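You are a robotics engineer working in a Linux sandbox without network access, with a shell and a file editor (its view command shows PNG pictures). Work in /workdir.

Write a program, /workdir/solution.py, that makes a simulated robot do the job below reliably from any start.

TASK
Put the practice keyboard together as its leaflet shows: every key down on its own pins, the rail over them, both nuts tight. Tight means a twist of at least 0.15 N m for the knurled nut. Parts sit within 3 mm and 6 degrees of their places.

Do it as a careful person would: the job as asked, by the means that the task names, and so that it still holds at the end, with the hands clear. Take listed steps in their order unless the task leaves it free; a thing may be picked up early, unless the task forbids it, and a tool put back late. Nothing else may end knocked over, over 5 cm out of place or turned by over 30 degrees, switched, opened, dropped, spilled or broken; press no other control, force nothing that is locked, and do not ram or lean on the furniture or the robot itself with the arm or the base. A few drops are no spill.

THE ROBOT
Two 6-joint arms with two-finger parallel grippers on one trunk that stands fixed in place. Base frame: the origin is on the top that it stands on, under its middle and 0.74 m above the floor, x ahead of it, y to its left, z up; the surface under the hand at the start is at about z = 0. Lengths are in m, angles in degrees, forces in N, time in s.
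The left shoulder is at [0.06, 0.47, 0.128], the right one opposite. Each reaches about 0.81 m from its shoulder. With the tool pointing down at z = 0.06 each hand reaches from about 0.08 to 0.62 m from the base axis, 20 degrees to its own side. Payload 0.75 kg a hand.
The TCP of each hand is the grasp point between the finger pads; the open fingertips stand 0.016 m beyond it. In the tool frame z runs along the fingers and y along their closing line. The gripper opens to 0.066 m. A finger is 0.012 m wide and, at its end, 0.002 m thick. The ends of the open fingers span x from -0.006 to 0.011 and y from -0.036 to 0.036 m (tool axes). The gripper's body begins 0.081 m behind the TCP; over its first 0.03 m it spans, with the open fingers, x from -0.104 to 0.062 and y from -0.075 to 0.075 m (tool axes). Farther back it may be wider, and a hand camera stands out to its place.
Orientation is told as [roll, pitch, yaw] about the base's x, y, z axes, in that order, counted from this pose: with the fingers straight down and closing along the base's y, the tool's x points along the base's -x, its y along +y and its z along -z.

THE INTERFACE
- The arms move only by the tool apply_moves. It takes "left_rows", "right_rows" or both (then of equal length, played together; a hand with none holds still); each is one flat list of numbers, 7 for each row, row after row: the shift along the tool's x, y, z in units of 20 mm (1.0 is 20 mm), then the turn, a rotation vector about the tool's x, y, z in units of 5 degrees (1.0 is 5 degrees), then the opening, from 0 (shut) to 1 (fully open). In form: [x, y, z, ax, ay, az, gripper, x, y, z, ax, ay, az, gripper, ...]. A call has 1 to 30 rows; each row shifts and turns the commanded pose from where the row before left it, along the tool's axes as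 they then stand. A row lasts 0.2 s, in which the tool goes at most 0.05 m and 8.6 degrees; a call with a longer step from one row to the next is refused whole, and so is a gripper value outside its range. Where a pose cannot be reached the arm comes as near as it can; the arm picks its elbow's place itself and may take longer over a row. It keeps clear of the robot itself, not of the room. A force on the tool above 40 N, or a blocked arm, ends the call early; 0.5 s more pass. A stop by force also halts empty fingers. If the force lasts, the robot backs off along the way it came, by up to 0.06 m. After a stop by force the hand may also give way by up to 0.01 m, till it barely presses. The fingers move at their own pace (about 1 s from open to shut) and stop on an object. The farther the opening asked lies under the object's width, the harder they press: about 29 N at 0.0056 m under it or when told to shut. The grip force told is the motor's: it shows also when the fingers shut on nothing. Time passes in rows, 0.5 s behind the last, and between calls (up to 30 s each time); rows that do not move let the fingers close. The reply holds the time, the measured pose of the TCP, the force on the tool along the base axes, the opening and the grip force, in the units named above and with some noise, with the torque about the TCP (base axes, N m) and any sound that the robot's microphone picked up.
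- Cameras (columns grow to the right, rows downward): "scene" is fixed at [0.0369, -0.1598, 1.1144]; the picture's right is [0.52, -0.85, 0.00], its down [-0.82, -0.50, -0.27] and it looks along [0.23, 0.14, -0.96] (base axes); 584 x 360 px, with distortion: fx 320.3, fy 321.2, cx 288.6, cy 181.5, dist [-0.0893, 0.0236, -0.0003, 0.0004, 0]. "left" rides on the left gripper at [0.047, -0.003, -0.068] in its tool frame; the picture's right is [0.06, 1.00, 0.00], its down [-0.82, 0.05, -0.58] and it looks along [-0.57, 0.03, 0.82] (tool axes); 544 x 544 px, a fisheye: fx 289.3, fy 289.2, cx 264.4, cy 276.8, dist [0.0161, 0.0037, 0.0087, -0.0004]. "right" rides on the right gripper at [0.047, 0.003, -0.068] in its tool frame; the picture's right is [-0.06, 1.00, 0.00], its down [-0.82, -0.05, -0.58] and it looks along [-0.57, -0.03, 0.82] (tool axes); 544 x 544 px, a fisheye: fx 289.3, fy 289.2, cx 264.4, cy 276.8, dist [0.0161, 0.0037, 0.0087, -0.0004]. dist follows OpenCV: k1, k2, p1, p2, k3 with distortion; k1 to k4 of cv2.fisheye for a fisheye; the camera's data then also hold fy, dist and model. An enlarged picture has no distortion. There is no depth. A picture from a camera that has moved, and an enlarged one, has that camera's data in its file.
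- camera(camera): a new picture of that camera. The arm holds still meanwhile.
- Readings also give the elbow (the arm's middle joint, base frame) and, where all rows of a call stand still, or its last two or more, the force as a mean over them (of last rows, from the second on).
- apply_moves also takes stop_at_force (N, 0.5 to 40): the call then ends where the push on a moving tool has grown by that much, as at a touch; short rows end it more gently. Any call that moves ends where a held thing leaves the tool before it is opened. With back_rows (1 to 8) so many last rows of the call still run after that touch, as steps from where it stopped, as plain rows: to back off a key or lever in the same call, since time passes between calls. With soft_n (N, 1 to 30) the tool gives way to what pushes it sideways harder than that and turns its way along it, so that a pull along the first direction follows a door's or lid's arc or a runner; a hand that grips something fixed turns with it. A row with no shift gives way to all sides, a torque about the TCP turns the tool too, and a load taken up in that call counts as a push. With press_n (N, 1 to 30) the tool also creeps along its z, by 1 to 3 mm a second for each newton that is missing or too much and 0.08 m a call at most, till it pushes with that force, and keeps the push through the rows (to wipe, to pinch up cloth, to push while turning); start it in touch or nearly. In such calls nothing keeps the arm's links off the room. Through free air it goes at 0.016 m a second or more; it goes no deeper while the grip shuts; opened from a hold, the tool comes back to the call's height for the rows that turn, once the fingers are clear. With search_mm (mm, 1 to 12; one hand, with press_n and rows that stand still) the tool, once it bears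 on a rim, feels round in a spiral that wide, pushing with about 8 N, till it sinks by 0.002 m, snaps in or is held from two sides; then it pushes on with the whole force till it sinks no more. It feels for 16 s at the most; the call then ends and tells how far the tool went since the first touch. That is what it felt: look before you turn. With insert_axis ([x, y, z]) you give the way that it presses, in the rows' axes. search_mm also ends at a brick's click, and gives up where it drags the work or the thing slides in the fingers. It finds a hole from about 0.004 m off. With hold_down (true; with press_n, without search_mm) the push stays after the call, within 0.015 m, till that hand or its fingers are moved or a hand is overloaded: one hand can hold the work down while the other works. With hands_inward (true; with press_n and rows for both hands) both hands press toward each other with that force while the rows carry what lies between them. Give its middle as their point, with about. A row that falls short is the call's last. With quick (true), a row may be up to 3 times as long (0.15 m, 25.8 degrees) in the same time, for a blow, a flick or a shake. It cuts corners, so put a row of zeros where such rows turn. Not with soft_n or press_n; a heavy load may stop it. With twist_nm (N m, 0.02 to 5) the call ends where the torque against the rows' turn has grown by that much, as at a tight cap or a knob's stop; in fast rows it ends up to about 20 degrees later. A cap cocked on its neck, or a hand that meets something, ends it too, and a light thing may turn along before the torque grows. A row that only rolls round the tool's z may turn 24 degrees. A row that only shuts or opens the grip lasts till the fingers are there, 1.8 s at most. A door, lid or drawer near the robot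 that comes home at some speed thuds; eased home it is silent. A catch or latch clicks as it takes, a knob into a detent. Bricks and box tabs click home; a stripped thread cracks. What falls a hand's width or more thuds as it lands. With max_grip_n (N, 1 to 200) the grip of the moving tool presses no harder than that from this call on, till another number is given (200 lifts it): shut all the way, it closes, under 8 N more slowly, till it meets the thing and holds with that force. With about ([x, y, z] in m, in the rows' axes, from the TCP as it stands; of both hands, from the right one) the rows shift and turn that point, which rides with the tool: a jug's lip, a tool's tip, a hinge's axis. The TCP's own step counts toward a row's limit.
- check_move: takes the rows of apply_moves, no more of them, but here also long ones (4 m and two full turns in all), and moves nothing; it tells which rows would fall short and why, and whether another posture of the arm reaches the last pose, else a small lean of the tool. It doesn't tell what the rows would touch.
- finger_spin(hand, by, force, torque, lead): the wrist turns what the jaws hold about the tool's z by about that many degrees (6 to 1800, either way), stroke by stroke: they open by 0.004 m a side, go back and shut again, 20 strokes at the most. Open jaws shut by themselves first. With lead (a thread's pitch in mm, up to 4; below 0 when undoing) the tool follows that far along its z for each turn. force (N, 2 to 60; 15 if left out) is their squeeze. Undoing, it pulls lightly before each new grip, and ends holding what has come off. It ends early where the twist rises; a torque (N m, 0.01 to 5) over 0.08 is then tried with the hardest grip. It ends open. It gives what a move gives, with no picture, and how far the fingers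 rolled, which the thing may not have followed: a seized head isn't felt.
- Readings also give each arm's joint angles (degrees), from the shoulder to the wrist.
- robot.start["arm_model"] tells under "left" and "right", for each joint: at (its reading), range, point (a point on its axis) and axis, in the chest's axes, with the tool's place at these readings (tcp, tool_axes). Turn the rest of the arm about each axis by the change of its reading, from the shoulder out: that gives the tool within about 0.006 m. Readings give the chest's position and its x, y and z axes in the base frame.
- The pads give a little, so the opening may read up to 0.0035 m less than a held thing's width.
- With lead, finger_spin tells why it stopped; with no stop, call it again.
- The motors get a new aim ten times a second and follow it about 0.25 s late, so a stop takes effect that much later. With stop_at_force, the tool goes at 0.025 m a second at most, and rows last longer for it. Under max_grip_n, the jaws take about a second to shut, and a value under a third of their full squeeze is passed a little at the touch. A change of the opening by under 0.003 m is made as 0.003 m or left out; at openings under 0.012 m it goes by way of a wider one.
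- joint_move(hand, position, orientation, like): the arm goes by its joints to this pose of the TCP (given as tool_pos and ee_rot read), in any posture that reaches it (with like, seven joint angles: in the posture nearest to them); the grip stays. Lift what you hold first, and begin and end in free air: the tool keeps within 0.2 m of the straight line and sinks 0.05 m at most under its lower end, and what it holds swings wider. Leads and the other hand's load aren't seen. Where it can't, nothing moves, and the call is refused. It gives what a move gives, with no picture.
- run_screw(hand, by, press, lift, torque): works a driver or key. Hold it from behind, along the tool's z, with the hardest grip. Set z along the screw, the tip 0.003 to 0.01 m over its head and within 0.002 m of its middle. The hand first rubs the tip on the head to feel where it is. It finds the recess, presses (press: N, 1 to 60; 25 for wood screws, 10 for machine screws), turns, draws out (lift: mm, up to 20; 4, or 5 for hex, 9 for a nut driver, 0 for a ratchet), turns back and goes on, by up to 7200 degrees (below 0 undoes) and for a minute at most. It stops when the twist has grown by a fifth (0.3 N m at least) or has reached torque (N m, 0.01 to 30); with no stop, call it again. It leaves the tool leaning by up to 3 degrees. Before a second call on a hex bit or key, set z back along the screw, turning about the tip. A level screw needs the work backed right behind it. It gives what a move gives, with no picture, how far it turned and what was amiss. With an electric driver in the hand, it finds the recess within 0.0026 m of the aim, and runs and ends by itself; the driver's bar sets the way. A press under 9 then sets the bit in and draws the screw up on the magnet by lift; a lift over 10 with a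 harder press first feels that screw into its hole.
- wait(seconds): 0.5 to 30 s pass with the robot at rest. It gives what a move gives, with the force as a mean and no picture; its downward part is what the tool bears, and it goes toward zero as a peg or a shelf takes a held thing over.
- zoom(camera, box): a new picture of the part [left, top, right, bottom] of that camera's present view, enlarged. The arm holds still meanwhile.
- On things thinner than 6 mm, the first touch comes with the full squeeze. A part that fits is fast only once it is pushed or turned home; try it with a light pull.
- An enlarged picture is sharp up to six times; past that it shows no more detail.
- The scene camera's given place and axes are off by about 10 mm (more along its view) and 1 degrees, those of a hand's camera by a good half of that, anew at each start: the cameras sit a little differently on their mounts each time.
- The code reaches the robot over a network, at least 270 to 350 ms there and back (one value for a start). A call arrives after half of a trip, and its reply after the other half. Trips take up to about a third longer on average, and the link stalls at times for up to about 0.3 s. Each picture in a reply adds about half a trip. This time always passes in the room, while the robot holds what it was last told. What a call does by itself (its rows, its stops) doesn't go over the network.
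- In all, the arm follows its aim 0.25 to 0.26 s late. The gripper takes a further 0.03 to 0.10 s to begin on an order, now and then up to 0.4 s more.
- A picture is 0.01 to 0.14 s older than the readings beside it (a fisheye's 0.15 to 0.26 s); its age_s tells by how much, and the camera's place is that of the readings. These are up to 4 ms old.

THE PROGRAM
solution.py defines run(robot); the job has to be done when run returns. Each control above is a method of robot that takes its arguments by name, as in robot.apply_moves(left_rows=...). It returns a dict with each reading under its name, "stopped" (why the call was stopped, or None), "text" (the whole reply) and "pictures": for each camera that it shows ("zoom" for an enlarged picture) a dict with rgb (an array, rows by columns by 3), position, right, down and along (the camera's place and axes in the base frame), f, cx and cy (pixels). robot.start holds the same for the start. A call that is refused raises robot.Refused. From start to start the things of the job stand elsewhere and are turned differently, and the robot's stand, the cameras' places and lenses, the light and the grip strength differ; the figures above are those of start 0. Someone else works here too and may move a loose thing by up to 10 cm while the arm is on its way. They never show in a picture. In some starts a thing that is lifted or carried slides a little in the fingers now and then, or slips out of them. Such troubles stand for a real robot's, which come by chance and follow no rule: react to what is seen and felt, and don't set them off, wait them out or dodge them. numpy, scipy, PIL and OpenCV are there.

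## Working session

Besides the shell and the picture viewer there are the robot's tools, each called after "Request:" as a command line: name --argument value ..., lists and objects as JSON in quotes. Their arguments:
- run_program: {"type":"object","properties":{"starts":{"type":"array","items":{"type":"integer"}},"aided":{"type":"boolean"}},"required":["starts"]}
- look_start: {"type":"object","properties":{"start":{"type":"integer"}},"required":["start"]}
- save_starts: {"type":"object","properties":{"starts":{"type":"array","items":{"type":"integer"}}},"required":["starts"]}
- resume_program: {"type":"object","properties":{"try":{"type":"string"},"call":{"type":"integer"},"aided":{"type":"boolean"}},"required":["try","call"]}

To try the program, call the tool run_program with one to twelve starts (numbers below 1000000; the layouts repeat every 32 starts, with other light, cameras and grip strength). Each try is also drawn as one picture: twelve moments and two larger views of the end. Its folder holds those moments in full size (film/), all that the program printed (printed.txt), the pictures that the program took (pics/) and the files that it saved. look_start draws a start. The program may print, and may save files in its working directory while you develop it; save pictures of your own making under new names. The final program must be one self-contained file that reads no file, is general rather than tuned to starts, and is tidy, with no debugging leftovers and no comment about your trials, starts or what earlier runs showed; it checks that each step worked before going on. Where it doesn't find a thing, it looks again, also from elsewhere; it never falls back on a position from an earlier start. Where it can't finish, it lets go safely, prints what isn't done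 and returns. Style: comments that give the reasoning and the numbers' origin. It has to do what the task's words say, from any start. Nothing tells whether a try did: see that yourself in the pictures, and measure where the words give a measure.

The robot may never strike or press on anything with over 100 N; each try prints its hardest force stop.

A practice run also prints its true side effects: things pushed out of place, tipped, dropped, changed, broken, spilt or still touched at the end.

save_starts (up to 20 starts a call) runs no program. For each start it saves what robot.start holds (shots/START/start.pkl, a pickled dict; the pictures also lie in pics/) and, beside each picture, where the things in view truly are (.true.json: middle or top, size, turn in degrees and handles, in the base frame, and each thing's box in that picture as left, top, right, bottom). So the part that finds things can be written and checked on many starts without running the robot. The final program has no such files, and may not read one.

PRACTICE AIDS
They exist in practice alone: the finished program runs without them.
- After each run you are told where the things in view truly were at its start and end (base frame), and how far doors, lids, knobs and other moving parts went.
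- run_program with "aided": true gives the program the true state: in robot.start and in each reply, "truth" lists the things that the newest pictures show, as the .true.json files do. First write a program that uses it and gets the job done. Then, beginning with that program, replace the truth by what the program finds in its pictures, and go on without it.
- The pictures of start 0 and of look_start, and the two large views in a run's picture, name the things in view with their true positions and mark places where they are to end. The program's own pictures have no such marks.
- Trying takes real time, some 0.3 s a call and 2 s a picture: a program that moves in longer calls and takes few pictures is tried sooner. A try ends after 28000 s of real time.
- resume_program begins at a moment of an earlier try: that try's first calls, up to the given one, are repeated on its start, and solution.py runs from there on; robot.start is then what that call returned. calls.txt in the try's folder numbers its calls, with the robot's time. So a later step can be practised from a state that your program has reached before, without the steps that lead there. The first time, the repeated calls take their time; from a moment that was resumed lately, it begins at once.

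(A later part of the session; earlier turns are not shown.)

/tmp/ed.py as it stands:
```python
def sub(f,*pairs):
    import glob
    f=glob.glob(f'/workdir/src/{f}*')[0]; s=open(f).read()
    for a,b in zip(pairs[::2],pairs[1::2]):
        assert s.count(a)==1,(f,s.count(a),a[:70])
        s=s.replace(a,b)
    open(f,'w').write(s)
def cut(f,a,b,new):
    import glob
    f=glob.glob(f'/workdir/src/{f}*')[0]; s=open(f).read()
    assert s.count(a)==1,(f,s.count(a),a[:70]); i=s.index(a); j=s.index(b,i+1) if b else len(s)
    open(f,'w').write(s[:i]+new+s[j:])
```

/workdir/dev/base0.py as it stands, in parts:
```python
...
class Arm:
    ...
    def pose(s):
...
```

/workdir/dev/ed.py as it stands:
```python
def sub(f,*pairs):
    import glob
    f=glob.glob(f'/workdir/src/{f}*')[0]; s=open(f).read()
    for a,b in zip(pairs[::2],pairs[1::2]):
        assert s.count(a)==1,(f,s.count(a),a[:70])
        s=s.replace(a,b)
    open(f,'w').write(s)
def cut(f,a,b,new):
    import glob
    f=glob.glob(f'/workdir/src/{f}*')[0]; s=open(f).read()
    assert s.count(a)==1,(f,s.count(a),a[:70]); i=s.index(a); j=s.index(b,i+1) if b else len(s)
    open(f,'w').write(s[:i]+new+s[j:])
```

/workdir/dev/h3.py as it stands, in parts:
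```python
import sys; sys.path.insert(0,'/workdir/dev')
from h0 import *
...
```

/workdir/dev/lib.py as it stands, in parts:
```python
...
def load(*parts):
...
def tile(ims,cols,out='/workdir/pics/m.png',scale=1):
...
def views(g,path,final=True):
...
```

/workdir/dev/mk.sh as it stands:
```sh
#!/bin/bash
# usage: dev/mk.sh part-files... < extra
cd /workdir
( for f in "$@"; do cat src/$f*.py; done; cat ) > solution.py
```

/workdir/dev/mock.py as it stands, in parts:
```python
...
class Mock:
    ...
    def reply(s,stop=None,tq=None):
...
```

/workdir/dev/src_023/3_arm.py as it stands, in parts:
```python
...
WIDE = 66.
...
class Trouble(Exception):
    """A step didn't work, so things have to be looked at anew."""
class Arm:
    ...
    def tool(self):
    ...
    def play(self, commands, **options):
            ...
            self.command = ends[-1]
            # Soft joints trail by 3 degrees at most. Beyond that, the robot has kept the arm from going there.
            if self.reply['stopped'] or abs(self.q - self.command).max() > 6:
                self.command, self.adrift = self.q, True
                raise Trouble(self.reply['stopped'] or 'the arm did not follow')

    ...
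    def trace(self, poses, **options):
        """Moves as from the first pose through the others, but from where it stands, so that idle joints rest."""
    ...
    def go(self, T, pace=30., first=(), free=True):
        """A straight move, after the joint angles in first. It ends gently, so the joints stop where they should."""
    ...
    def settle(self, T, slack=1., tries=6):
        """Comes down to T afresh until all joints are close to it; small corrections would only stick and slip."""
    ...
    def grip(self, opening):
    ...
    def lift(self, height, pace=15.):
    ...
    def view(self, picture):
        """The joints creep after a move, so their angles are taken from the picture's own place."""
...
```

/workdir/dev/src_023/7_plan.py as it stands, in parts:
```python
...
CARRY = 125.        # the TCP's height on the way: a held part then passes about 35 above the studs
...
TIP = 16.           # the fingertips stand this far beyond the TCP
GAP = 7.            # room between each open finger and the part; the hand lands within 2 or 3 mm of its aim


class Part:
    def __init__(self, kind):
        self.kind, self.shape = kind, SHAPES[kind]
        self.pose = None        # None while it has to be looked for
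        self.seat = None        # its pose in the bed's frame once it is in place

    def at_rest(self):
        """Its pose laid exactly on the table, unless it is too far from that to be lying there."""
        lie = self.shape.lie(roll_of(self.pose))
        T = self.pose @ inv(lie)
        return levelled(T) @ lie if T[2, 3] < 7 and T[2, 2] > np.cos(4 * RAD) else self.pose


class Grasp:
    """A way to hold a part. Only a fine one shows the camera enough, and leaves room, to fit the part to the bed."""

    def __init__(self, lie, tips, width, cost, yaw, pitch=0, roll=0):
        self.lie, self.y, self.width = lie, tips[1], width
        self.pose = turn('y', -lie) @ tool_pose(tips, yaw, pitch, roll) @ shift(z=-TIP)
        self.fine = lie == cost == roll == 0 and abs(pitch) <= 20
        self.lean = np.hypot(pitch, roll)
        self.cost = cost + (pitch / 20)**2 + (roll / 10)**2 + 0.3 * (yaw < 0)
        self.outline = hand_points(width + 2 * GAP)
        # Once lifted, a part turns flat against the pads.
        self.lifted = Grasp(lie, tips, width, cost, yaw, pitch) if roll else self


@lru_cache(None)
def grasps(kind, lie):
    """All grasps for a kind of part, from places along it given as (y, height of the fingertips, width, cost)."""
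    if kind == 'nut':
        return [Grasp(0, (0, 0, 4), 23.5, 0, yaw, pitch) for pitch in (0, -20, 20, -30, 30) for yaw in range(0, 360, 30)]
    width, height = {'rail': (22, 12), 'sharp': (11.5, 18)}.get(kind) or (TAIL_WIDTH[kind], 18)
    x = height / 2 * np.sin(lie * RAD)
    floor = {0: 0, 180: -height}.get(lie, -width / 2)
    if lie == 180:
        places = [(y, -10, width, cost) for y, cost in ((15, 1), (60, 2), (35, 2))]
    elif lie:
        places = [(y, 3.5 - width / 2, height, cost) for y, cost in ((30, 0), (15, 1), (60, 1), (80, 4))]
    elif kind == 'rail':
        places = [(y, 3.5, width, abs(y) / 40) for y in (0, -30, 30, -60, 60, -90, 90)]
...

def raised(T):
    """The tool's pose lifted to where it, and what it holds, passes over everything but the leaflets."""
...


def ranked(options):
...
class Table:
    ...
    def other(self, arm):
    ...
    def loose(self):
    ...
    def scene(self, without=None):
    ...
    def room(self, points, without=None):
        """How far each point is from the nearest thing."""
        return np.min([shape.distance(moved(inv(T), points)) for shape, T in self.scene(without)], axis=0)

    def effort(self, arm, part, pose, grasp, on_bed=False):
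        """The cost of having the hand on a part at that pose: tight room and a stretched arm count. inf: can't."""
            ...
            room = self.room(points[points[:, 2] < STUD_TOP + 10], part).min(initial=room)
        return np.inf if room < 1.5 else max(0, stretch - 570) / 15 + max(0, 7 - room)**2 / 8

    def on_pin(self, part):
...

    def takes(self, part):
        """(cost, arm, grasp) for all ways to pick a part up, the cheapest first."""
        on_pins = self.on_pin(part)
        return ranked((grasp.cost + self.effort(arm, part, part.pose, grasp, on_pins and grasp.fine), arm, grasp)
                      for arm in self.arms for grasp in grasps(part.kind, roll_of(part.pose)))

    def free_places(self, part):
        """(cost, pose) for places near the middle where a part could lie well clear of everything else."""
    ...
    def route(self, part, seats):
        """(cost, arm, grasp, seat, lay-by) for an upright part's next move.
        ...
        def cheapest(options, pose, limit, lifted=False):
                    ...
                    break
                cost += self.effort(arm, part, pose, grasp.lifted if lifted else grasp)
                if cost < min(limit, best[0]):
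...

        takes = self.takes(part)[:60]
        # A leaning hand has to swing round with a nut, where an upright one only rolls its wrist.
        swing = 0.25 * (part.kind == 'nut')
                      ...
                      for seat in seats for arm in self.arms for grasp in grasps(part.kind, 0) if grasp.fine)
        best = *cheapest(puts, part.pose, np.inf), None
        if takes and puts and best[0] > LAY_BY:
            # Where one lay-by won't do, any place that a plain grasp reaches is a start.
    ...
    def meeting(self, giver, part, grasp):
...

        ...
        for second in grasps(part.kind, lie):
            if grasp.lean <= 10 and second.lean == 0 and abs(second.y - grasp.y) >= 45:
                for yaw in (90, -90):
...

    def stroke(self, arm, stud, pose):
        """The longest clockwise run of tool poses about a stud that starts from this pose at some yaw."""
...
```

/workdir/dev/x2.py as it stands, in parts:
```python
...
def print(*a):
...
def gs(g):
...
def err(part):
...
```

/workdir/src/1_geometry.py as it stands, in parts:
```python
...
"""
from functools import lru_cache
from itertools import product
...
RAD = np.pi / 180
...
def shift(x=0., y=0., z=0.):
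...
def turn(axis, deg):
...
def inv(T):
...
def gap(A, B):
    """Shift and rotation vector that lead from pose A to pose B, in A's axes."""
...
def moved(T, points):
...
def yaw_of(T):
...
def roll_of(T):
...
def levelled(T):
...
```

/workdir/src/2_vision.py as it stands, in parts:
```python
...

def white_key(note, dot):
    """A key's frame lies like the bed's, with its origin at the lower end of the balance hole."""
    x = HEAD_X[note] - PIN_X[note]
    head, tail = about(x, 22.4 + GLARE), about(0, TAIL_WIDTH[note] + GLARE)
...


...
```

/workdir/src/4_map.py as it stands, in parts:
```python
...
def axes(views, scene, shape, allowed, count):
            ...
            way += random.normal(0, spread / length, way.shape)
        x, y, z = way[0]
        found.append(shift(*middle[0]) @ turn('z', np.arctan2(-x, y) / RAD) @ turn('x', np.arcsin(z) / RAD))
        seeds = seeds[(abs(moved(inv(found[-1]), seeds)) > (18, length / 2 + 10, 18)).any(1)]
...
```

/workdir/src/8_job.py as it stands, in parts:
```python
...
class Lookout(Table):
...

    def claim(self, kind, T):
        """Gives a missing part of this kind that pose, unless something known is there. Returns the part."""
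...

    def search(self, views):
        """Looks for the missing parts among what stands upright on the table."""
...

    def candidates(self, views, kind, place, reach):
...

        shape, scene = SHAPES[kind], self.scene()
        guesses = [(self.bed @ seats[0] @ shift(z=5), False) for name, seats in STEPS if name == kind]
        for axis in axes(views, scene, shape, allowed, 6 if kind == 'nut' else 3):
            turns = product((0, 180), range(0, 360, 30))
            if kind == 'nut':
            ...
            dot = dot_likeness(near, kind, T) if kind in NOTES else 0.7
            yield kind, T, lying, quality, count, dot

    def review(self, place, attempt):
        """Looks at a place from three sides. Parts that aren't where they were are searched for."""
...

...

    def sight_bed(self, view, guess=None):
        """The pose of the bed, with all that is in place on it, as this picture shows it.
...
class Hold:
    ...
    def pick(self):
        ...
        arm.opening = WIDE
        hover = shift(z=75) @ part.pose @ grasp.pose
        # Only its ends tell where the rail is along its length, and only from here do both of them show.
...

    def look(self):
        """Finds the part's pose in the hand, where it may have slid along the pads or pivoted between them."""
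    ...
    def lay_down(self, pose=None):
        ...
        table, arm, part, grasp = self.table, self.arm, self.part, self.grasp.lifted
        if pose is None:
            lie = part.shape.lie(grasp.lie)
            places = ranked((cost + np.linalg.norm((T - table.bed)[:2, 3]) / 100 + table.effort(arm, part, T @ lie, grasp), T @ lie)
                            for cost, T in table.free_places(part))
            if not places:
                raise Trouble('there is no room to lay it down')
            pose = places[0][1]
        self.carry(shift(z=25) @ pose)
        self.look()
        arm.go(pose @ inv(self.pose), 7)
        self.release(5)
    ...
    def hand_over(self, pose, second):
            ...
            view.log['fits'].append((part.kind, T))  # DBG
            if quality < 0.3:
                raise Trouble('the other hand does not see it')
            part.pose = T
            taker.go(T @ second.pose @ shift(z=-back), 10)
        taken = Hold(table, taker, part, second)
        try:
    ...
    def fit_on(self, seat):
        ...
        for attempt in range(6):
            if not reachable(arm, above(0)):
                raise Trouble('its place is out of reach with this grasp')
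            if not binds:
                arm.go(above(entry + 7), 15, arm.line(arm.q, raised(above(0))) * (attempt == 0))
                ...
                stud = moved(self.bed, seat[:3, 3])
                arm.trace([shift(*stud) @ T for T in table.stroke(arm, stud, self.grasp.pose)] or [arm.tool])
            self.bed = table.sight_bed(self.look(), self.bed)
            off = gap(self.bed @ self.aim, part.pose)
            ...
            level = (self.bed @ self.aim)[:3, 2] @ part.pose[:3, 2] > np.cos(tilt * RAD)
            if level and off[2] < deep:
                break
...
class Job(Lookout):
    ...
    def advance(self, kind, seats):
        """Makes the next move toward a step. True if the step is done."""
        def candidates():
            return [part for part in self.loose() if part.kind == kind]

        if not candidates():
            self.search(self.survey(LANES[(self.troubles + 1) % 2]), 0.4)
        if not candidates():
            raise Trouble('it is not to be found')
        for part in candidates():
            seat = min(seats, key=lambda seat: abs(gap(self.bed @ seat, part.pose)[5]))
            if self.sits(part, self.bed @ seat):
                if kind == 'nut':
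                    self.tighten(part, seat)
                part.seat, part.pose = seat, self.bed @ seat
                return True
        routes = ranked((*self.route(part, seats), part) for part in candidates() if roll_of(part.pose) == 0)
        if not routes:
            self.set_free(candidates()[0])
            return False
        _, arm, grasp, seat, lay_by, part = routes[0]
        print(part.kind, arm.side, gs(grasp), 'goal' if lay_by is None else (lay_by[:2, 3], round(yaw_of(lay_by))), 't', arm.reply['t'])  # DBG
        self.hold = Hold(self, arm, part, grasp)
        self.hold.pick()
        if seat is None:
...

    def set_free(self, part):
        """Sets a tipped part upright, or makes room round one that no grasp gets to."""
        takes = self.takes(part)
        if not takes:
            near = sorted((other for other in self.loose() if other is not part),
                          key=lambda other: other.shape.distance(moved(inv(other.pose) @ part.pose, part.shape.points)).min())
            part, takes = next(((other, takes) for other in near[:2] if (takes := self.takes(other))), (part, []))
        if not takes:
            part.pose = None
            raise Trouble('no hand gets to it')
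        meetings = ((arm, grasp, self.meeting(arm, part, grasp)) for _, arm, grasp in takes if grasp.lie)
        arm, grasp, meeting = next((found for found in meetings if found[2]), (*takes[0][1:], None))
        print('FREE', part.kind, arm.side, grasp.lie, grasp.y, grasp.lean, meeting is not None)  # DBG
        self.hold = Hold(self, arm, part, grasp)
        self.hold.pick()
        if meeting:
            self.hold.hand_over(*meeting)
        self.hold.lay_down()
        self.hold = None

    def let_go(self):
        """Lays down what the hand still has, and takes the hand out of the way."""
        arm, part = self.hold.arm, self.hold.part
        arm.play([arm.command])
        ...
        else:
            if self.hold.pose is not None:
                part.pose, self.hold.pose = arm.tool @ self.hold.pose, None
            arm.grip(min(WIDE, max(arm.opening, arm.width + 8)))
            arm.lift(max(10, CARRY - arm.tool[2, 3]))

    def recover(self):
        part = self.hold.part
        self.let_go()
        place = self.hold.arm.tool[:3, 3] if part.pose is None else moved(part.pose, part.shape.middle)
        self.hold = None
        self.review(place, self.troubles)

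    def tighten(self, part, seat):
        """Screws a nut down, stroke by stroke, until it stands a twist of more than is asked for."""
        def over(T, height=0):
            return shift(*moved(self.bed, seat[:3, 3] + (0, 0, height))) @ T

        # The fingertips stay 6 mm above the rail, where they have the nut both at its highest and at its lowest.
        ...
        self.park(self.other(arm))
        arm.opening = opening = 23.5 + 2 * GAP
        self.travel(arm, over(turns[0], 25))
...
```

```bash
cd /workdir; cat > /tmp/e1.py <<'E'
import sys; sys.path.insert(0,'/workdir/dev')
from ed import *
sub(4,"""        x, y, z = way[0]
        found.append(shift(*middle[0]) @""","""        (x, y, z), middle = way[0], middle[0]
        if length < 50:
            middle = np.mean([middle, *seeds[np.linalg.norm(seeds - middle, axis=1) < 18]], 0)
        found.append(shift(*middle) @""")
E
python3 /tmp/e1.py; export OMP_NUM_THREADS=1 OPENBLAS_NUM_THREADS=1; A="_45 105_170 107_16 98_164 103_145 100_99 108_100"; time (python3 dev/h3.py 0 $A & python3 dev/h3.py 1 $A; wait); cat > /tmp/t.py <<'E'
import pickle,numpy as np
ALL=sorted(pickle.load(open('/tmp/h3_0.pkl','rb'))+pickle.load(open('/tmp/h3_1.pkl','rb')),key=lambda a:a[0])
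f=lambda r:'%s q%.2f n%d e%.0f t%.0f y%.0f'%('L' if r[0] else 'G',r[1],r[2],*r[4:7])
for n,k,t,R in ALL:
    R=sorted(R,key=lambda r:-((r[1]-.25)*r[2]**.5/30+.06*r[0]+.25*r[3])); out=[]; P=[]
    for r in R:
        if len(out)<3 and all(abs(r[4]-p[4])>8 or abs(r[5]-p[5])>25 for p in P): out.append(f(r)); P.append(r)
    print(n,k,t,' | '.join(out))
E
python3 /tmp/t.py
```

```text
021_65_45 nut 0 L q0.98 n352 e9 t0 y83 | L q0.70 n457 e9 t180 y-97 | L q0.48 n277 e13 t90 y-5
021_77_45 nut 180 L q0.82 n436 e5 t-0 y-167 | L q0.86 n333 e7 t-180 y13 | L q0.48 n218 e9 t-90 y42
021_87_45 nut 0 L q0.98 n337 e5 t0 y171 | L q0.65 n466 e6 t180 y-9 | L q0.52 n240 e7 t90 y-159
021_93_45 nut 0 L q0.95 n369 e3 t0 y23 | L q0.71 n475 e5 t180 y-157 | L q0.48 n284 e8 t90 y-96
021_94_45 nut 0 L q0.98 n369 e10 t0 y-53 | L q0.70 n488 e10 t180 y127 | L q0.49 n248 e15 t90 y2
023_100_99 sharp 0 G q0.54 n851 e3 t1 y-0 | G q0.56 n561 e60 t136 y-10 | G q0.47 n641 e7 t175 y0
023_100_99 purple 51 G q0.75 n1162 e3 t-7 y3 | G q0.57 n844 e257 t92 y-99 | G q0.45 n986 e14 t-7 y12
023_103_145 sharp 73 G q0.85 n252 e74 t-69 y28 | G q0.56 n542 e45 t-69 y29 | G q0.54 n330 e23 t77 y-171
023_105_170 nut 175 G q0.54 n436 e4 t-2 y134 | G q0.54 n305 e7 t-169 y-46 | G q0.37 n109 e132 t-171 y-135
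023_107_163 nut 90 L q0.84 n301 e3 t0 y91 | G q0.43 n358 e6 t-59 y93 | L q0.32 n358 e7 t-90 y92
023_107_45 orange 0 L q0.82 n946 e5 t0 y-0 | G q0.75 n797 e5 t108 y179 | L q0.68 n550 e5 t180 y180
023_108_100 blue 83 G q0.63 n826 e32 t85 y100 | G q0.53 n1224 e29 t-73 y-80 | G q0.46 n1053 e4 t9 y-134
023_108_100 purple 11 G q0.79 n1254 e3 t0 y-0 | G q0.60 n1028 e4 t157 y1 | G q0.51 n1008 e28 t82 y-54
023_98_164 nut 0 G q0.72 n371 e2 t0 y2 | G q0.46 n494 e3 t178 y-178 | G q0.40 n275 e102 t78 y-89
023_98_45 orange 0 L q0.88 n1123 e1 t1 y-1 | L q0.73 n677 e1 t179 y179 | L q0.40 n1052 e1 t90 y-100
real	1m18.250s
user	2m20.090s
sys	0m0.575s
```

```bash
cd /workdir; cat > /tmp/t.py <<'E'
import sys; sys.path.insert(0,'/workdir/dev')
from lib import *
load(1,2,3,4,5,6,7)
A,V=views(globals(),'runs/023_start103'); S=pickle.load(open('runs/023_start103/states.pkl','rb')); bed=S[0]['bed']
ims=[]
C=sorted(V[18:36],key=lambda v:np.linalg.norm(v.pose[:3,3]-moved(bed,[0,-60,0])))[:3]
x,y=np.meshgrid(np.arange(-110,110,.35),np.arange(-110,25,.35))
for v in C:
    im=v.at(v.project(moved(bed,np.dstack([x,y,13+0*x])))).astype(np.uint8).copy()
    for yy in range(-100,21,20): cv2.putText(im,f'-{yy}',(0,int((yy+110)/.35)+4),0,.4,(255,255,0),1)
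    ims.append(im); print(moved(inv(bed),v.pose[:3,3]))
tile(ims,3)
E
python3 /tmp/t.py
```

```text
[ 24.04 -72.12 215.99]
[ 37.19  80.51 193.01]
[ -43.34 -137.17  227.21]
```

View /workdir/pics/m.png

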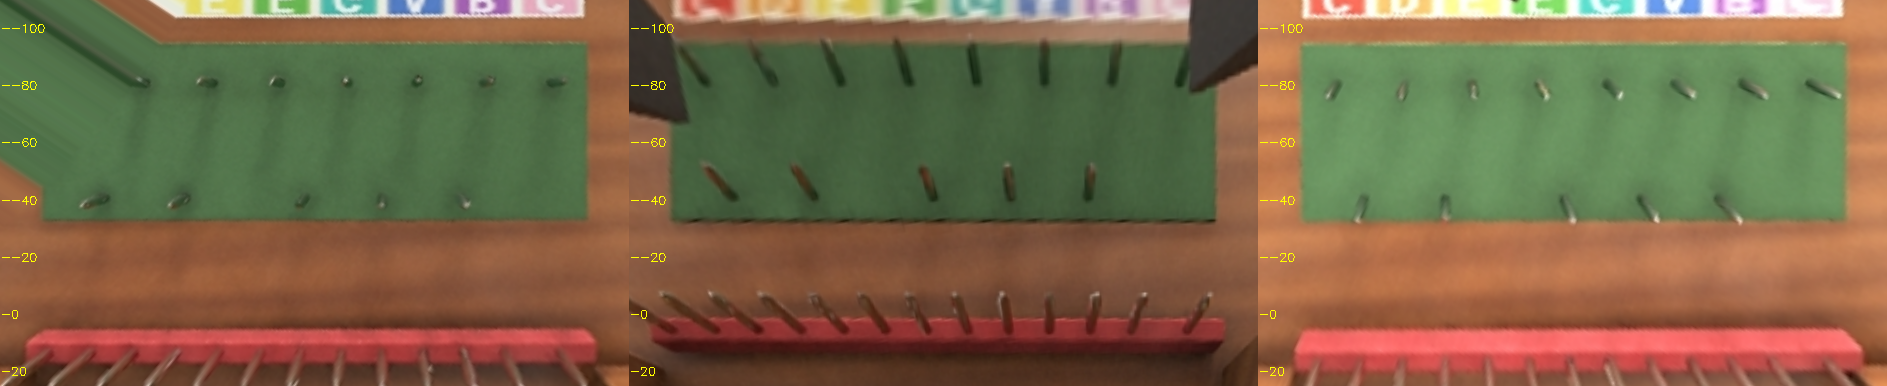

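```bash
cd /workdir; cat > /tmp/e1.py <<'E'
import sys; sys.path.insert(0,'/workdir/dev')
from ed import *
sub(2,"""

def white_key(""","""# The three rows of pins, made wide enough not to get between the corners of a finger unnoticed.
PIN_ROWS = Shape([box('steel', (-90, 90), about(y, 14), (PLATE, top)) for y, top in ((-80.7, 29), (-40.7, 29), (PIN_Y, PIN_TOP))])


def white_key(""")
sub(3,"""            # Soft joints trail by 3 degrees at most. Beyond that, the robot has kept the arm from going there.
            if self.reply['stopped'] or abs(self.q - self.command).max() > 6:
""","""            # Soft joints trail by 20 mm and 4 degrees at most. Beyond that, the arm has been kept from going there.
            off = gap(forward(self.side, self.command), forward(self.side, self.q))
            if self.reply['stopped'] or np.linalg.norm(off[:3]) > 35 or np.linalg.norm(off[3:]) > 8:
""")
cut(7,"class Part:","def raised(",'''class Part:
    def __init__(self, kind):
        self.kind, self.shape = kind, SHAPES[kind]
        self.pose = None        # None while it has to be looked for
        self.seat = None        # its pose in the bed's frame once it is in place
        self.fresh = False      # whether it has only just been found

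    def at_rest(self):
        """Its pose laid exactly on the table, unless it is too far from that to be lying there."""
        lie = self.shape.lie(roll_of(self.pose))
        T = self.pose @ inv(lie)
        return levelled(T) @ lie if T[2, 3] < 7 and T[2, 2] > np.cos(4 * RAD) else self.pose

    def spine(self):
        return moved(self.pose, self.shape.middle + np.linspace(-0.5, 0.5, 25)[:, None] * self.shape.size * [0, 1, 0])


class Grasp:
    """A way to hold a part. Only a fine one shows the camera enough, and leaves room, to fit the part to the bed."""

    def __init__(self, lie, tips, width, cost, yaw, pitch=0, roll=0, room=GAP):
        self.lie, self.y, self.width, self.opening = lie, tips[1], width, width + 2 * room
        self.pose = turn('y', -lie) @ tool_pose(tips, yaw, pitch, roll) @ shift(z=-TIP)
        self.fine = lie == cost == roll == 0 and abs(pitch) <= 20
        self.lean = np.hypot(pitch, roll)
        self.cost = cost + (pitch / 20)**2 + (roll / 10)**2 + 0.3 * (yaw < 0) + (GAP - room)
        self.outline = hand_points(self.opening)
        # Once lifted, a part turns flat against the pads.
        self.lifted = Grasp(lie, tips, width, cost, yaw, pitch) if roll else self


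def nut_grasps(lie):
    """A tipped nut gets a quarter turn about the line between the pads: taken leaning one way, set down the other.

    The hand can lean by 40 degrees toward its bracket and by 50 toward its camera before either meets the table.
    """
    x, z, yaws = {0: (0, 4, range(0, 360, 30)), 180: (0, -10, range(0, 360, 30)), 90: (9, -2, (0, 180))}[lie]
    found = [Grasp(lie, (x, 0, z), NUT_WIDTH, 12 * (lie > 0), yaw, pitch) for pitch in (0, -20, 20, -30, 30) for yaw in yaws]
    for yaw, (side, pitch) in product(yaws if lie == 180 else [0] * (lie == 90), ((0, 40), (180, -50))):
        # The fingertips end 2.5 mm past the nut's axis, and their lower corner stays 2 mm over the table.
        tips = moved(turn('z', yaw), (-2.5, 0, -7.5)) if lie == 180 else np.array([7, 0, -2.5])
        found.insert(0, grasp := Grasp(lie, tips, NUT_WIDTH, -(pitch / 20)**2, yaw + side, pitch))
        after = moved(turn('y', -90), (-2.5, 0, -7.5) if lie == 180 else tips)
        grasp.lifted = Grasp(lie - 90, after, NUT_WIDTH, 0, side, pitch - 90 * np.sign(pitch))
    return found


@lru_cache(None)
def grasps(kind, lie):
    """All grasps for a kind of part, from places along it given as (fingertips' x, y and z, width, cost)."""
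    if kind == 'nut':
        return nut_grasps(lie)
    width, height = {'rail': (22, 12), 'sharp': (11.5, 18)}.get(kind) or (TAIL_WIDTH[kind], 18)
    side = round(np.sin(lie * RAD))
    floor = {0: 0, 180: -height}.get(lie, -width / 2)
    if lie == 180:
        places = [(0, y, -10, width, cost) for y, cost in ((15, 1), (60, 2), (35, 2), (88, 6))]
    elif lie:
        places = [(side * height / 2, y, 3.5 - width / 2, height, cost) for y, cost in ((30, 0), (10, 1), (60, 1), (88, 6))]
        places.append((side * 14, -48, -2, 28, 6) if kind == 'sharp' else (side * height / 2, -85, 3.5 - width / 2, height, 6))
    elif kind == 'rail':
        places = [(0, y, 3.5, width, abs(y) / 40) for y in (0, -30, 30, -60, 60, -90, 90)]
    elif kind == 'sharp':
        places = [(0, -20, 20, 10, 0), (0, -48, 18, 10, 4), (0, 15, 8, width, 1), (0, 45, 8, width, 2), (0, 88, 6, width, 6)]
    else:
        # Beside the F and the high C there is no gap for a finger, so they are held higher up.
        places = [(0, -18, 11 if kind in ('green', 'pink') else 8, width, 0), (0, -48, 8, width, 2), (0, 20, 8, width, 1),
                  (0, 50, 8, width, 3), (0, 88, 6, width, 8)]
    if kind in NOTES and not side:
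        places.append((np.cos(lie * RAD) * (HEAD_X[kind] - PIN_X[kind]), -95, floor + 6, 22.4, 8))
    found = []
    for (x, y, z, across, cost), yaw, pitch, roll in product(places, (90, -90), (0, -10, 10, -20, 20, -30, 30, -40, 40),
                                                             (0, -12, 12, -24, 24)):
        # A leaning hand's lowest corner stays 2 mm over the table, and its higher finger must still get 3.5 mm of the side.
        tip, cant = abs(np.sin(pitch * RAD)), abs(np.sin(roll * RAD))
        if 2 + (across + GAP) * cant < (width if side else height) - 3.5:
            tips = x, y, max(z, floor + 2 + 6 * tip + (across / 2 + GAP) * cant)
            found += [Grasp(lie, tips, across, cost, yaw, pitch, roll, room)
                      for room in (GAP, GAP / 2)[:1 + (roll == 0 and pitch in (0, -20, 20))]]
    return sorted(found, key=lambda grasp: grasp.cost)


''')
sub(7,"GAP = 7. ","NUT_WIDTH = 23.5    # as the pads read it: they sink into the knurl\nGAP = 7. ",
"""        return np.min([shape.distance(moved(inv(T), points)) for shape, T in self.scene(without)], axis=0)
""","""        return np.min([shape.distance(moved(inv(T), points))
                       for shape, T in self.scene(without) + [(PIN_ROWS, self.bed)]], axis=0)
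""",
"""        return np.inf if room < 1.5 else""","""        return np.inf if room < 1.5 or points[:, 2].min() < -2 else""",
'''        """(cost, arm, grasp) for all ways to pick a part up, the cheapest first."""
        on_pins = self.on_pin(part)
''','''        """(cost, arm, grasp) for all ways to pick a part up, the cheapest first. None while another lies on it."""
        if self.covered(part):
            return []
        on_pins = self.on_pin(part)
''',
"    def takes(self","""    def on_bed(self, part):
        return BED.distance(moved(inv(self.bed), part.spine() * [1, 1, 0])).min() < 2

    def covered(self, part):
        above = part.spine()[:, None] + [(0, 0, 14), (0, 0, 24), (0, 0, 34)]
        return any(other.shape.distance(moved(inv(other.pose), above)).min() < 2 for other in self.loose() if other is not part)

    def takes(self""",
"""        best = *cheapest(puts, part.pose, np.inf), None
""","""        best = *cheapest(puts if takes else [], part.pose, np.inf), None
""",
"""        takes = self.takes(part)[:60]
""","""        takes, on_pins = self.takes(part)[:60], self.on_pin(part)
""",
"grasp.lifted if lifted else grasp)","grasp.lifted if lifted else grasp, on_pins and pose is part.pose)",
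"if grasp.lean <= 10 and second.lean == 0","if grasp.lean <= 20 and second.lean == 0")

cut(8,"    def claim(self","    def search(",'''    def claim(self, kind, T, fresh=False):
        """Gives a missing part of this kind that pose, unless something known is there. True if it did."""
        for part in self.missing([kind]):
            if min(shape.distance(moved(inv(U) @ T, part.shape.middle)) for shape, U in self.scene()) > 3:
                part.pose, part.fresh = T, fresh
                part.pose = part.at_rest()
                print('  found', kind, T[:3, 3], round(yaw_of(T)), roll_of(T), 'tilt %.0f' % np.degrees(np.arccos(T[2, 2].clip(-1, 1))), err(part))  # DBG
                return True
        return False

''')
sub(8,"""        guesses = [(self.bed @ seats[0] @ shift(z=5), False) for name, seats in STEPS if name == kind]
        for axis in axes(views, scene, shape, allowed, 6 if kind == 'nut' else 3):
""","""        guesses = []
        for axis in axes(views, scene, shape, allowed, 3 + reach // 100 * (kind == 'nut')):
""","""            yield kind, T, lying, quality, count, dot
""","""            # The more edge points a pose accounts for the better; a quarter of them are found by chance.
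            worth = (quality - 0.25) * count
            if quality > 0.45 and worth > 100:
                yield -worth * (1 + 0.15 * lying) * (0.5 + dot), kind, T

    def hunt(self, views, place, reach):
        \"\"\"Looks for the missing parts however they lie. The surest is taken first, as it may hide the others.\"\"\"
        while any(self.claim(kind, T, True) for _, kind, T in ranked(
                found for kind in {part.kind for part in self.missing()} for found in self.candidates(views, kind, place, reach))):
            pass
""","""        shape, scene = SHAPES[kind], self.scene()
        guesses = []
""","""        shape, scene, guesses = SHAPES[kind], self.scene(), []
""")
cut(8,"    def review(","    def sight_bed(",'''    def review(self, place, attempt, earlier=()):
        """Looks at a place from three sides. Parts that aren't where they were are hunted for. Returns the views."""
        arm = min(self.arms, key=lambda arm: np.linalg.norm(place - SHOULDER[arm.side]))
        self.park(self.other(arm))
        arm.opening = WIDE
        poses = viewpoints(arm, place * [1, 1, 0], self.feet, (-220, -180, 200), (120, 180, 300), attempt)
        views, doubtful = [], []
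        for _ in range(3 if poses else 0):
            self.travel(arm, max(poses, key=lambda T: min((np.linalg.norm((T - view.tool)[:3, 3]) for view in views),
                                                          default=-np.linalg.norm(T[:2, 3] - place[:2]))))
            views.append(arm.look())
        if views and np.linalg.norm((self.bed[:3, 3] - place)[:2]) < 200:
            self.sight_bed(best_views(views, BED, self.bed, 1)[0])
        for part in self.loose() if views else ():
            if np.linalg.norm((part.spine() - place)[:, :2], axis=1).min() < 150:
                T, quality, *_ = fit(best_views(views, part.shape, part.pose, 2), part.shape, part.pose,
                                     (3, 3, 2, 1, 1, 1.5), self.scene(part), (6, 2.5, 1.2))
                print('  review', part.kind, '%.2f' % quality, gap(part.pose, T))  # DBG
                part.pose = T if quality > 0.55 else None
                doubtful += [(part.kind, T)] * (0.35 < quality <= 0.55)
        self.hunt([*earlier, *views], place, 250)
        for kind, T in doubtful:
            self.claim(kind, T)
        return views

    def sight(self, view, part, across, along, least):
        """Corrects a part's pose, given how far it may be off. Returns the share of its edges that show."""
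        guess = part.at_rest()
        tilt = (3, 1.5, 4) if guess is part.pose else (1, 0.4, 0.4)
        T, quality, *_ = fit([view], part.shape, guess, (across, along, *tilt, across / 2),
                             self.scene(part), np.geomspace(1.5 * across, 1.2, 4))
        print('  sight', view.n, '%.2f' % quality, gap(part.pose, T), '%.2f' % dot_likeness([view], part.kind, T) if part.kind in NOTES else '')  # DBG
        view.log['fits'].append((part.kind, T))  # DBG
        if quality < least or part.kind in NOTES and dot_likeness([view], part.kind, T) < 0.1:
            part.pose = None
            raise Trouble('it is not where it was')
        part.pose = T
        return quality

''')
cut(8,"        hover = shift(z=75)","    def look(self)",'''
        def approach(height):
            """The hand comes down within the slit between its fingers."""
            T = part.pose @ grasp.pose
            return shift(*height * ([0, 0, 1] - T[2, 1] * T[:3, 1])) @ T

        # Only its ends tell where the rail is along its length, and only from here do both of them show.
        both_ends = part.kind == 'rail' and reachable(arm, raised(approach(75) @ shift(40)))
        table.travel(arm, raised(approach(75) @ shift(40)) if both_ends else approach(75))
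        # Two parallel edges give any key about 0.45 where another one lies, and a round knob passes for 0.8 of a nut.
        least = 0.3 if part.fresh else {'nut': 0.8, 'rail': 0.35}.get(part.kind, 0.52)
        quality = table.sight(arm.look(), part, *(4, 4) if part.fresh else (8, 8), least)
        arm.opening, part.fresh = grasp.opening, False
        arm.go(approach(24), 20)
        table.sight(arm.look(), part, 3, 0.5 if both_ends else 3, quality * (0.4 if part.kind == 'rail' else 0.65))
        arm.settle(approach(20), 1.5 if part.kind == 'nut' or grasp.opening < grasp.width + 2 * GAP else 3)
        arm.go(approach(0), 7)
        self.close()
        arm.lift(45)
        self.look()

''')
cut(8,"        if pose is None:\n            lie =","        self.carry(shift(z=25)",'''        if pose is None:
            lie = part.shape.lie(grasp.lie)
            places = ranked((cost + np.linalg.norm((T - table.bed)[:2, 3]) / 100 + table.effort(arm, part, T @ lie, grasp), T @ lie)
                            for cost, T in table.free_places(part))
            if not places:
                raise Trouble('there is no room to lay it down')
            # It has to be easy to take up again, too.
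            pose = min(places[:150], key=lambda place: place[0] + min(
                table.effort(hand, part, place[1], again) for hand in table.arms for again in grasps(part.kind, grasp.lie)[:2]))[1]
''')
sub(8,"""            if quality < 0.3:
                raise Trouble('the other hand does not see it')
            part.pose = T
            taker.go(T @ second.pose @ shift(z=-back), 10)
""","""            # Against the light it may hardly show. The giver's reckoning is then good to 5 mm, which will do.
            if quality > 0.4:
                part.pose = T
            taker.go(part.pose @ second.pose @ shift(z=-back), 10)
""",
"""            if not reachable(arm, above(0)):
                raise Trouble('its place is out of reach with this grasp')
""","""            if not reachable(arm, above(0)) or abs(gap(self.grasp.pose, inv(self.pose))[4]) > 15:
                raise Trouble('it has turned too far in the fingers')
""",
"""                arm.trace([shift(*stud) @ T for T in table.stroke(arm, stud, self.grasp.pose)] or [arm.tool])
""","""                with suppress(Trouble):
                    arm.trace([shift(*stud) @ T for T in table.stroke(arm, stud, self.grasp.pose)] or [arm.tool])
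""",
"if level and off[2] < deep:","if level and off[2] < deep and np.hypot(*off[:2]) < 6:",
"arm.opening = opening = 23.5 + 2 * GAP","arm.opening = opening = NUT_WIDTH + 2 * GAP")
sub(1,"from functools","from contextlib import suppress\nfrom functools")
cut(8,"        def candidates():","        _, arm, grasp, seat, lay_by, part = routes[0]",'''        def candidates():
            return [part for part in self.loose() if part.kind == kind]

        if not candidates():
            self.search(views := self.survey(LANES[(self.troubles + 1) % 2]))
            self.hunt(views, np.array([200, 0, 0]), 750)
        if not candidates():
            raise Trouble('it is not to be found')
        for part in candidates():
            seat = min(seats, key=lambda seat: abs(gap(self.bed @ seat, part.pose)[5]))
            if self.sits(part, self.bed @ seat):
                if kind == 'nut':
                    self.tighten(part, seat)
                part.seat, part.pose = seat, self.bed @ seat
                return True
        # What has fallen on the bed is in the way, so it comes first.
        parts = [part for part in self.loose() if self.on_bed(part)] or candidates()
        routes = ranked((*self.route(part, seats), part) for part in parts if part.kind == kind and roll_of(part.pose) == 0)
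        if not routes:
            self.set_free(parts[0])
            return False
''')
cut(8,"    def set_free(","    def let_go(",'''    def set_free(self, part):
        """Lays a part at a free place, a quarter turn nearer to upright. If it can't be taken, a neighbour goes first."""
        apart = ranked((other.shape.distance(moved(inv(other.pose), part.spine())).min(), other) for other in self.loose())
        options = ((other, self.takes(other)) for other in [part] + [other for room, other in apart if room < 35 and other is not part])
        chosen, takes = next((option for option in options if option[1]), (None, None))
        if chosen is None:
            part.pose = None
            raise Trouble('no hand gets to it')
        meetings = ((arm, grasp, self.meeting(arm, chosen, grasp)) for _, arm, grasp in takes if grasp.lie and chosen.kind != 'nut')
        arm, grasp, meeting = next((found for found in meetings if found[2]), (*takes[0][1:], None))
        print('FREE', chosen.kind, arm.side, grasp.lie, gs(grasp), grasp.opening - grasp.width, meeting is not None)  # DBG
        self.hold = Hold(self, arm, chosen, grasp)
        self.hold.pick()
        if meeting:
            self.hold.hand_over(*meeting)
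        self.hold.lay_down()
        self.hold = None
        if grasp.lie:
            # Which end and which face is which may have been mistaken while it lay tipped.
            place, chosen.pose = moved(chosen.pose, chosen.shape.middle), None
            self.review(place, self.troubles)

''')
cut(8,"        else:\n            if self.hold.pose is not None:\n","    def tighten(",'''        else:
            if self.hold.pose is not None:
                part.pose = self.hold.pose = None
            arm.grip(min(WIDE, max(arm.opening, arm.width + 8)))
            arm.lift(max(10, CARRY - arm.tool[2, 3]))

    def recover(self):
        """Frees the hand, and looks at where the part is or was lost. If it isn't there, it may be on the bed."""
        part = self.hold.part
        self.let_go()
        place = self.hold.arm.tool[:3, 3] if part.pose is None else moved(part.pose, part.shape.middle)
        self.hold = None
        views = self.review(place, self.troubles)
        if part.pose is None:
            self.review(self.bed[:3, 3], self.troubles + 100, views)

''')
E
python3 /tmp/e1.py; cat dev/x2.py | dev/mk.sh 1 2 3 4 5 6 7 8; python3 dev/names.py; cat > /tmp/t.py <<'E'
import sys; sys.path.insert(0,'/workdir/dev')
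from lib import *
load(1,2,3,4,5,6,7)
for lie in (90,180):
    for g in grasps('nut',lie)[:4]:
        T=SHAPES['nut'].lie(lie)@g.pose; U=SHAPES['nut'].lie(g.lifted.lie)@g.lifted.pose
        d=inv(g.pose)@shift(z=9); e=inv(g.lifted.pose)@shift(z=9)
        print(lie,g.lifted.lie,round(g.cost,1),'centre in tool',d[:3,3],e[:3,3],'axis',d[:3,2],e[:3,2],'low',moved(T,g.outline)[len(BODY):,2].min().round(1),moved(U,g.lifted.outline)[len(BODY):,2].min().round(1),moved(T,BODY)[:,2].min().round(),moved(U,BODY)[:,2].min().round())
print([len(grasps(k,l)) for k in ('red','sharp','rail') for l in (0,90,180)])
E
python3 /tmp/t.py; sed -n 60,120p dev/mock.py
```

```text
unused [] []
90 0 0.0 centre in tool [-0.63 -0.   12.86] [-0.63  0.   12.86] axis [ 0.64 -0.   -0.77] [ 0.64  0.   -0.77] low 5.4 3.2 15.0 16.0
90 0 0.0 centre in tool [ 0.07  0.   12.8 ] [ 0.07  0.   12.8 ] axis [-0.77  0.   -0.64] [-0.77  0.   -0.64] low 6.1 2.5 18.0 12.0
90 90 12.0 centre in tool [-0.  0. 14.] [-0.  0. 14.] axis [-1.  0.  0.] [-1.  0.  0.] low 10.5 10.5 92.0 92.0
90 90 12.0 centre in tool [-0.  0. 14.] [-0.  0. 14.] axis [ 1. -0. -0.] [ 1. -0. -0.] low 10.5 10.5 92.0 92.0
180 90 0.0 centre in tool [ 2.76  0.   15.05] [ 2.76 -0.   15.05] axis [ 0.77 -0.    0.64] [ 0.77 -0.    0.64] low 2.0 6.1 12.0 18.0
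180 90 0.0 centre in tool [-2.88  0.   15.54] [-2.88  0.   15.54] axis [-0.64  0.    0.77] [-0.64  0.    0.77] low 2.7 5.4 15.0 15.0
180 90 0.0 centre in tool [ 2.76 -0.   15.05] [ 2.76 -0.   15.05] axis [ 0.77 -0.    0.64] [ 0.77 -0.    0.64] low 2.0 6.1 12.0 18.0
180 90 0.0 centre in tool [-2.88  0.   15.54] [-2.88  0.   15.54] axis [-0.64  0.    0.77] [-0.64  0.    0.77] low 2.7 5.4 15.0 15.0
[576, 300, 480, 480, 264, 384, 420, 480, 240]
        for kind,seats in STEPS:
            for seat in seats:
                if kind==th[0] and abs(gap(s.bed@seat,th[1])[[0,1,5]]).max()<3 and th[1][2,3]>15: th[1]=s.bed@seat@shift(z=5*(kind=='nut')); return
        p=Part(th[0]); p.pose=th[1]; th[1]=p.at_rest()
    def camera(s,camera):
        s.t+=1; C=s.T[camera]@MOUNT[camera]; p=dict(s.start['pictures'][camera]); p.update(position=list((C[:3,3]+s.cache[camera])/1000),right=C[:3,0],down=C[:3,1],along=C[:3,2])
        a=Arm(s,camera); a.width=s.w[camera]; v=a.view(p); px=np.stack(np.meshgrid(np.arange(544.),np.arange(544.)),-1).reshape(-1,2)
        c=v.expect([(BED if k=='bed' else SHAPES[k],T) for k,T in s.things]+[s.card,(TABLE,np.eye(4))],px)[1]
        p['rgb']=cv2.GaussianBlur(np.nan_to_num(c,nan=50).reshape(544,544,3).clip(0,255),(0,0),0.7).astype(np.uint8); return dict(pictures={camera:p})
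m=Mock()
if FROM:
    def prepare(self):
        self.bed=m.bed; self.feet=np.array([(m.card[1][0,3],y) for y in np.arange(-210,210,6)+m.bed[1,3]])
        for k,T in m.things:
            if k!='bed': [p for p in self.parts if p.kind==k and p.pose is None][0].pose=T
    Job.prepare=prepare
run(m); builtins.print('t',m.t)
```

```bash
cd /workdir; ls; ls src dev; wc -l src/*; cat dev/mk.sh; cat dev/x2.py
```

```text
dev
pics
runs
shots
solution.py
src
start0
dev:
4_map_old.py
a1.py
ba0.pkl
ba0.py
ba1.py
ba2.pkl
ba2.py
ba3.pkl
ba3.py
ba4.py
ba5.py
base0.py
c1.py
c2.py
c3.py
c4.py
cal0.pkl
d1.py
d2.py
d3.py
d4.py
d5.py
d6.py
d7.py
d8.py
d9.py
ed.py
feet.pkl
geo.py
h0.py
h1.py
h2.py
h3.py
h4.py
hunt.py
k1.py
lay.py
lg.py
lib.py
m1.py
m2.py
mk.sh
mkset.py
mock.py
names.py
p1.py
q1.py
q2.py
r99.py
s1.py
s2.py
s3.py
s4.py
s5.py
s6.py
set
show.py
src_019
src_023
src_before_job
t1.py
t2.py
t3.py
t4.py
tile.py
v1.py
v2.py
x1.py
x2.py
x3.py
x4.py

src:
1_geometry.py
2_vision.py
3_arm.py
4_map.py
5_cal.py
6_room.py
7_plan.py
8_job.py
  113 src/1_geometry.py
  285 src/2_vision.py
  150 src/3_arm.py
  184 src/4_map.py
   29 src/5_cal.py
   95 src/6_room.py
  228 src/7_plan.py
  667 src/8_job.py
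 1751 total
#!/bin/bash
# usage: dev/mk.sh part-files... < extra
cd /workdir
( for f in "$@"; do cat src/$f*.py; done; cat ) > solution.py


import pickle,builtins,traceback,time
np.set_printoptions(precision=2,suppress=True,linewidth=200)
LOG=[]; TRUTH=[]; TAG=['']
def _look(self):
    r=self.robot.camera(camera=self.side); p=r['pictures'][self.side]; v=self.view(p)
    LOG.append(dict(tag=TAG[0],side=self.side,q=v.q,pic={k:x for k,x in p.items() if k!='rgb'},width=self.width,errors=self.errors.copy(),fits=[],truth=r.get('truth'),t=self.reply.get('t'),jpg=cv2.imencode('.jpg',np.ascontiguousarray(p['rgb'])[...,::-1],[cv2.IMWRITE_JPEG_QUALITY,95,cv2.IMWRITE_JPEG_SAMPLING_FACTOR,cv2.IMWRITE_JPEG_SAMPLING_FACTOR_444])[1]))
    v.n=len(LOG)-1; v.log=LOG[-1]; TRUTH.append(r.get('truth') or []); return v
Arm.look=_look
def print(*a):
    with open('log.txt','a') as f: builtins.print(*a,file=f)
    if isinstance(a[0],str) and (': ' in a[0] or a[0].startswith('The key')): builtins.print(a[0][:110],*a[1:],'@',len(LOG))
def gs(g):
    R=Rotation.from_matrix((turn('y',g.lie)@g.pose@turn('y',180))[:3,:3]).as_euler('ZYX',degrees=True); return '%d/%d/%d/%d'%(g.y,*R.round())
def named(truth,part): return [k for k in truth or [] if k['name'].split()[0]==part.kind or part.kind in('rail','nut') and part.kind in k['name']]
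def tr(arm,part):
    K=named(arm.reply.get('truth'),part) or named(TRUTH[-1] if TRUTH else [],part)
    if not K: return ''
    k=min(K,key=lambda k:np.linalg.norm(1000*np.array(k['centre'])-arm.tool[:3,3])); return (k['centre'],k['tilt'],k['yaw'])
def err(part):
    c=moved(part.pose,part.shape.bounds.mean(0)); K=[k for t in TRUTH[-20:] for k in named(t,part)] or [k for t in TRUTH for k in named(t,part)]
    return 'err %.0f'%min((np.linalg.norm(1000*np.array(k['centre'])-c) for k in K),default=-1)
_install=Job.install
def install(self,kind,seats):
    TAG[0]=kind; self.save(); return _install(self,kind,seats)
Job.install=install
def save(self):
    STATES.append(dict(n=len(LOG),t=max(a.reply['t'] for a in self.arms),bed=self.bed,feet=self.feet,parts=[(p.kind,p.pose,p.seat) for p in self.parts],arms=[(a.errors,a.lag.copy(),a.picture_shift) for a in self.arms]))
Job.save=save; STATES=[]
_recover=Job.recover
def recover(self): self.save(); return _recover(self)
Job.recover=recover
CALLS=[]
_play=Arm.play
def play(self,commands,**o):
    c0=self.command.copy(); ok=False
    try: _play(self,commands,**o); ok=True
    finally:
        r=self.reply; CALLS.append((self.side,len(LOG),r['t'],np.array([c0,*commands],np.float32),self.q.copy(),self.lag.copy(),r[self.side+'_force'],r[self.side+'_ft_torque'],self.width,self.opening))
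        if not ok and 'torque grew' not in r['text']: print('    TEXT',r['text'][:400].replace('\n',' | '),self.q-commands[-1])
Arm.play=play
_run=run
def run(robot):
    try: _run(robot)
    except SystemError: pass
    except Exception: builtins.print(traceback.format_exc()[-900:])
    finally: pickle.dump(LOG[:150],open('log.pkl','wb')); pickle.dump(LOG[150:],open('log2.pkl','wb')); pickle.dump(CALLS,open('calls.pkl','wb')); pickle.dump(STATES,open('states.pkl','wb')); builtins.print('cpu %.0f'%time.process_time())
```

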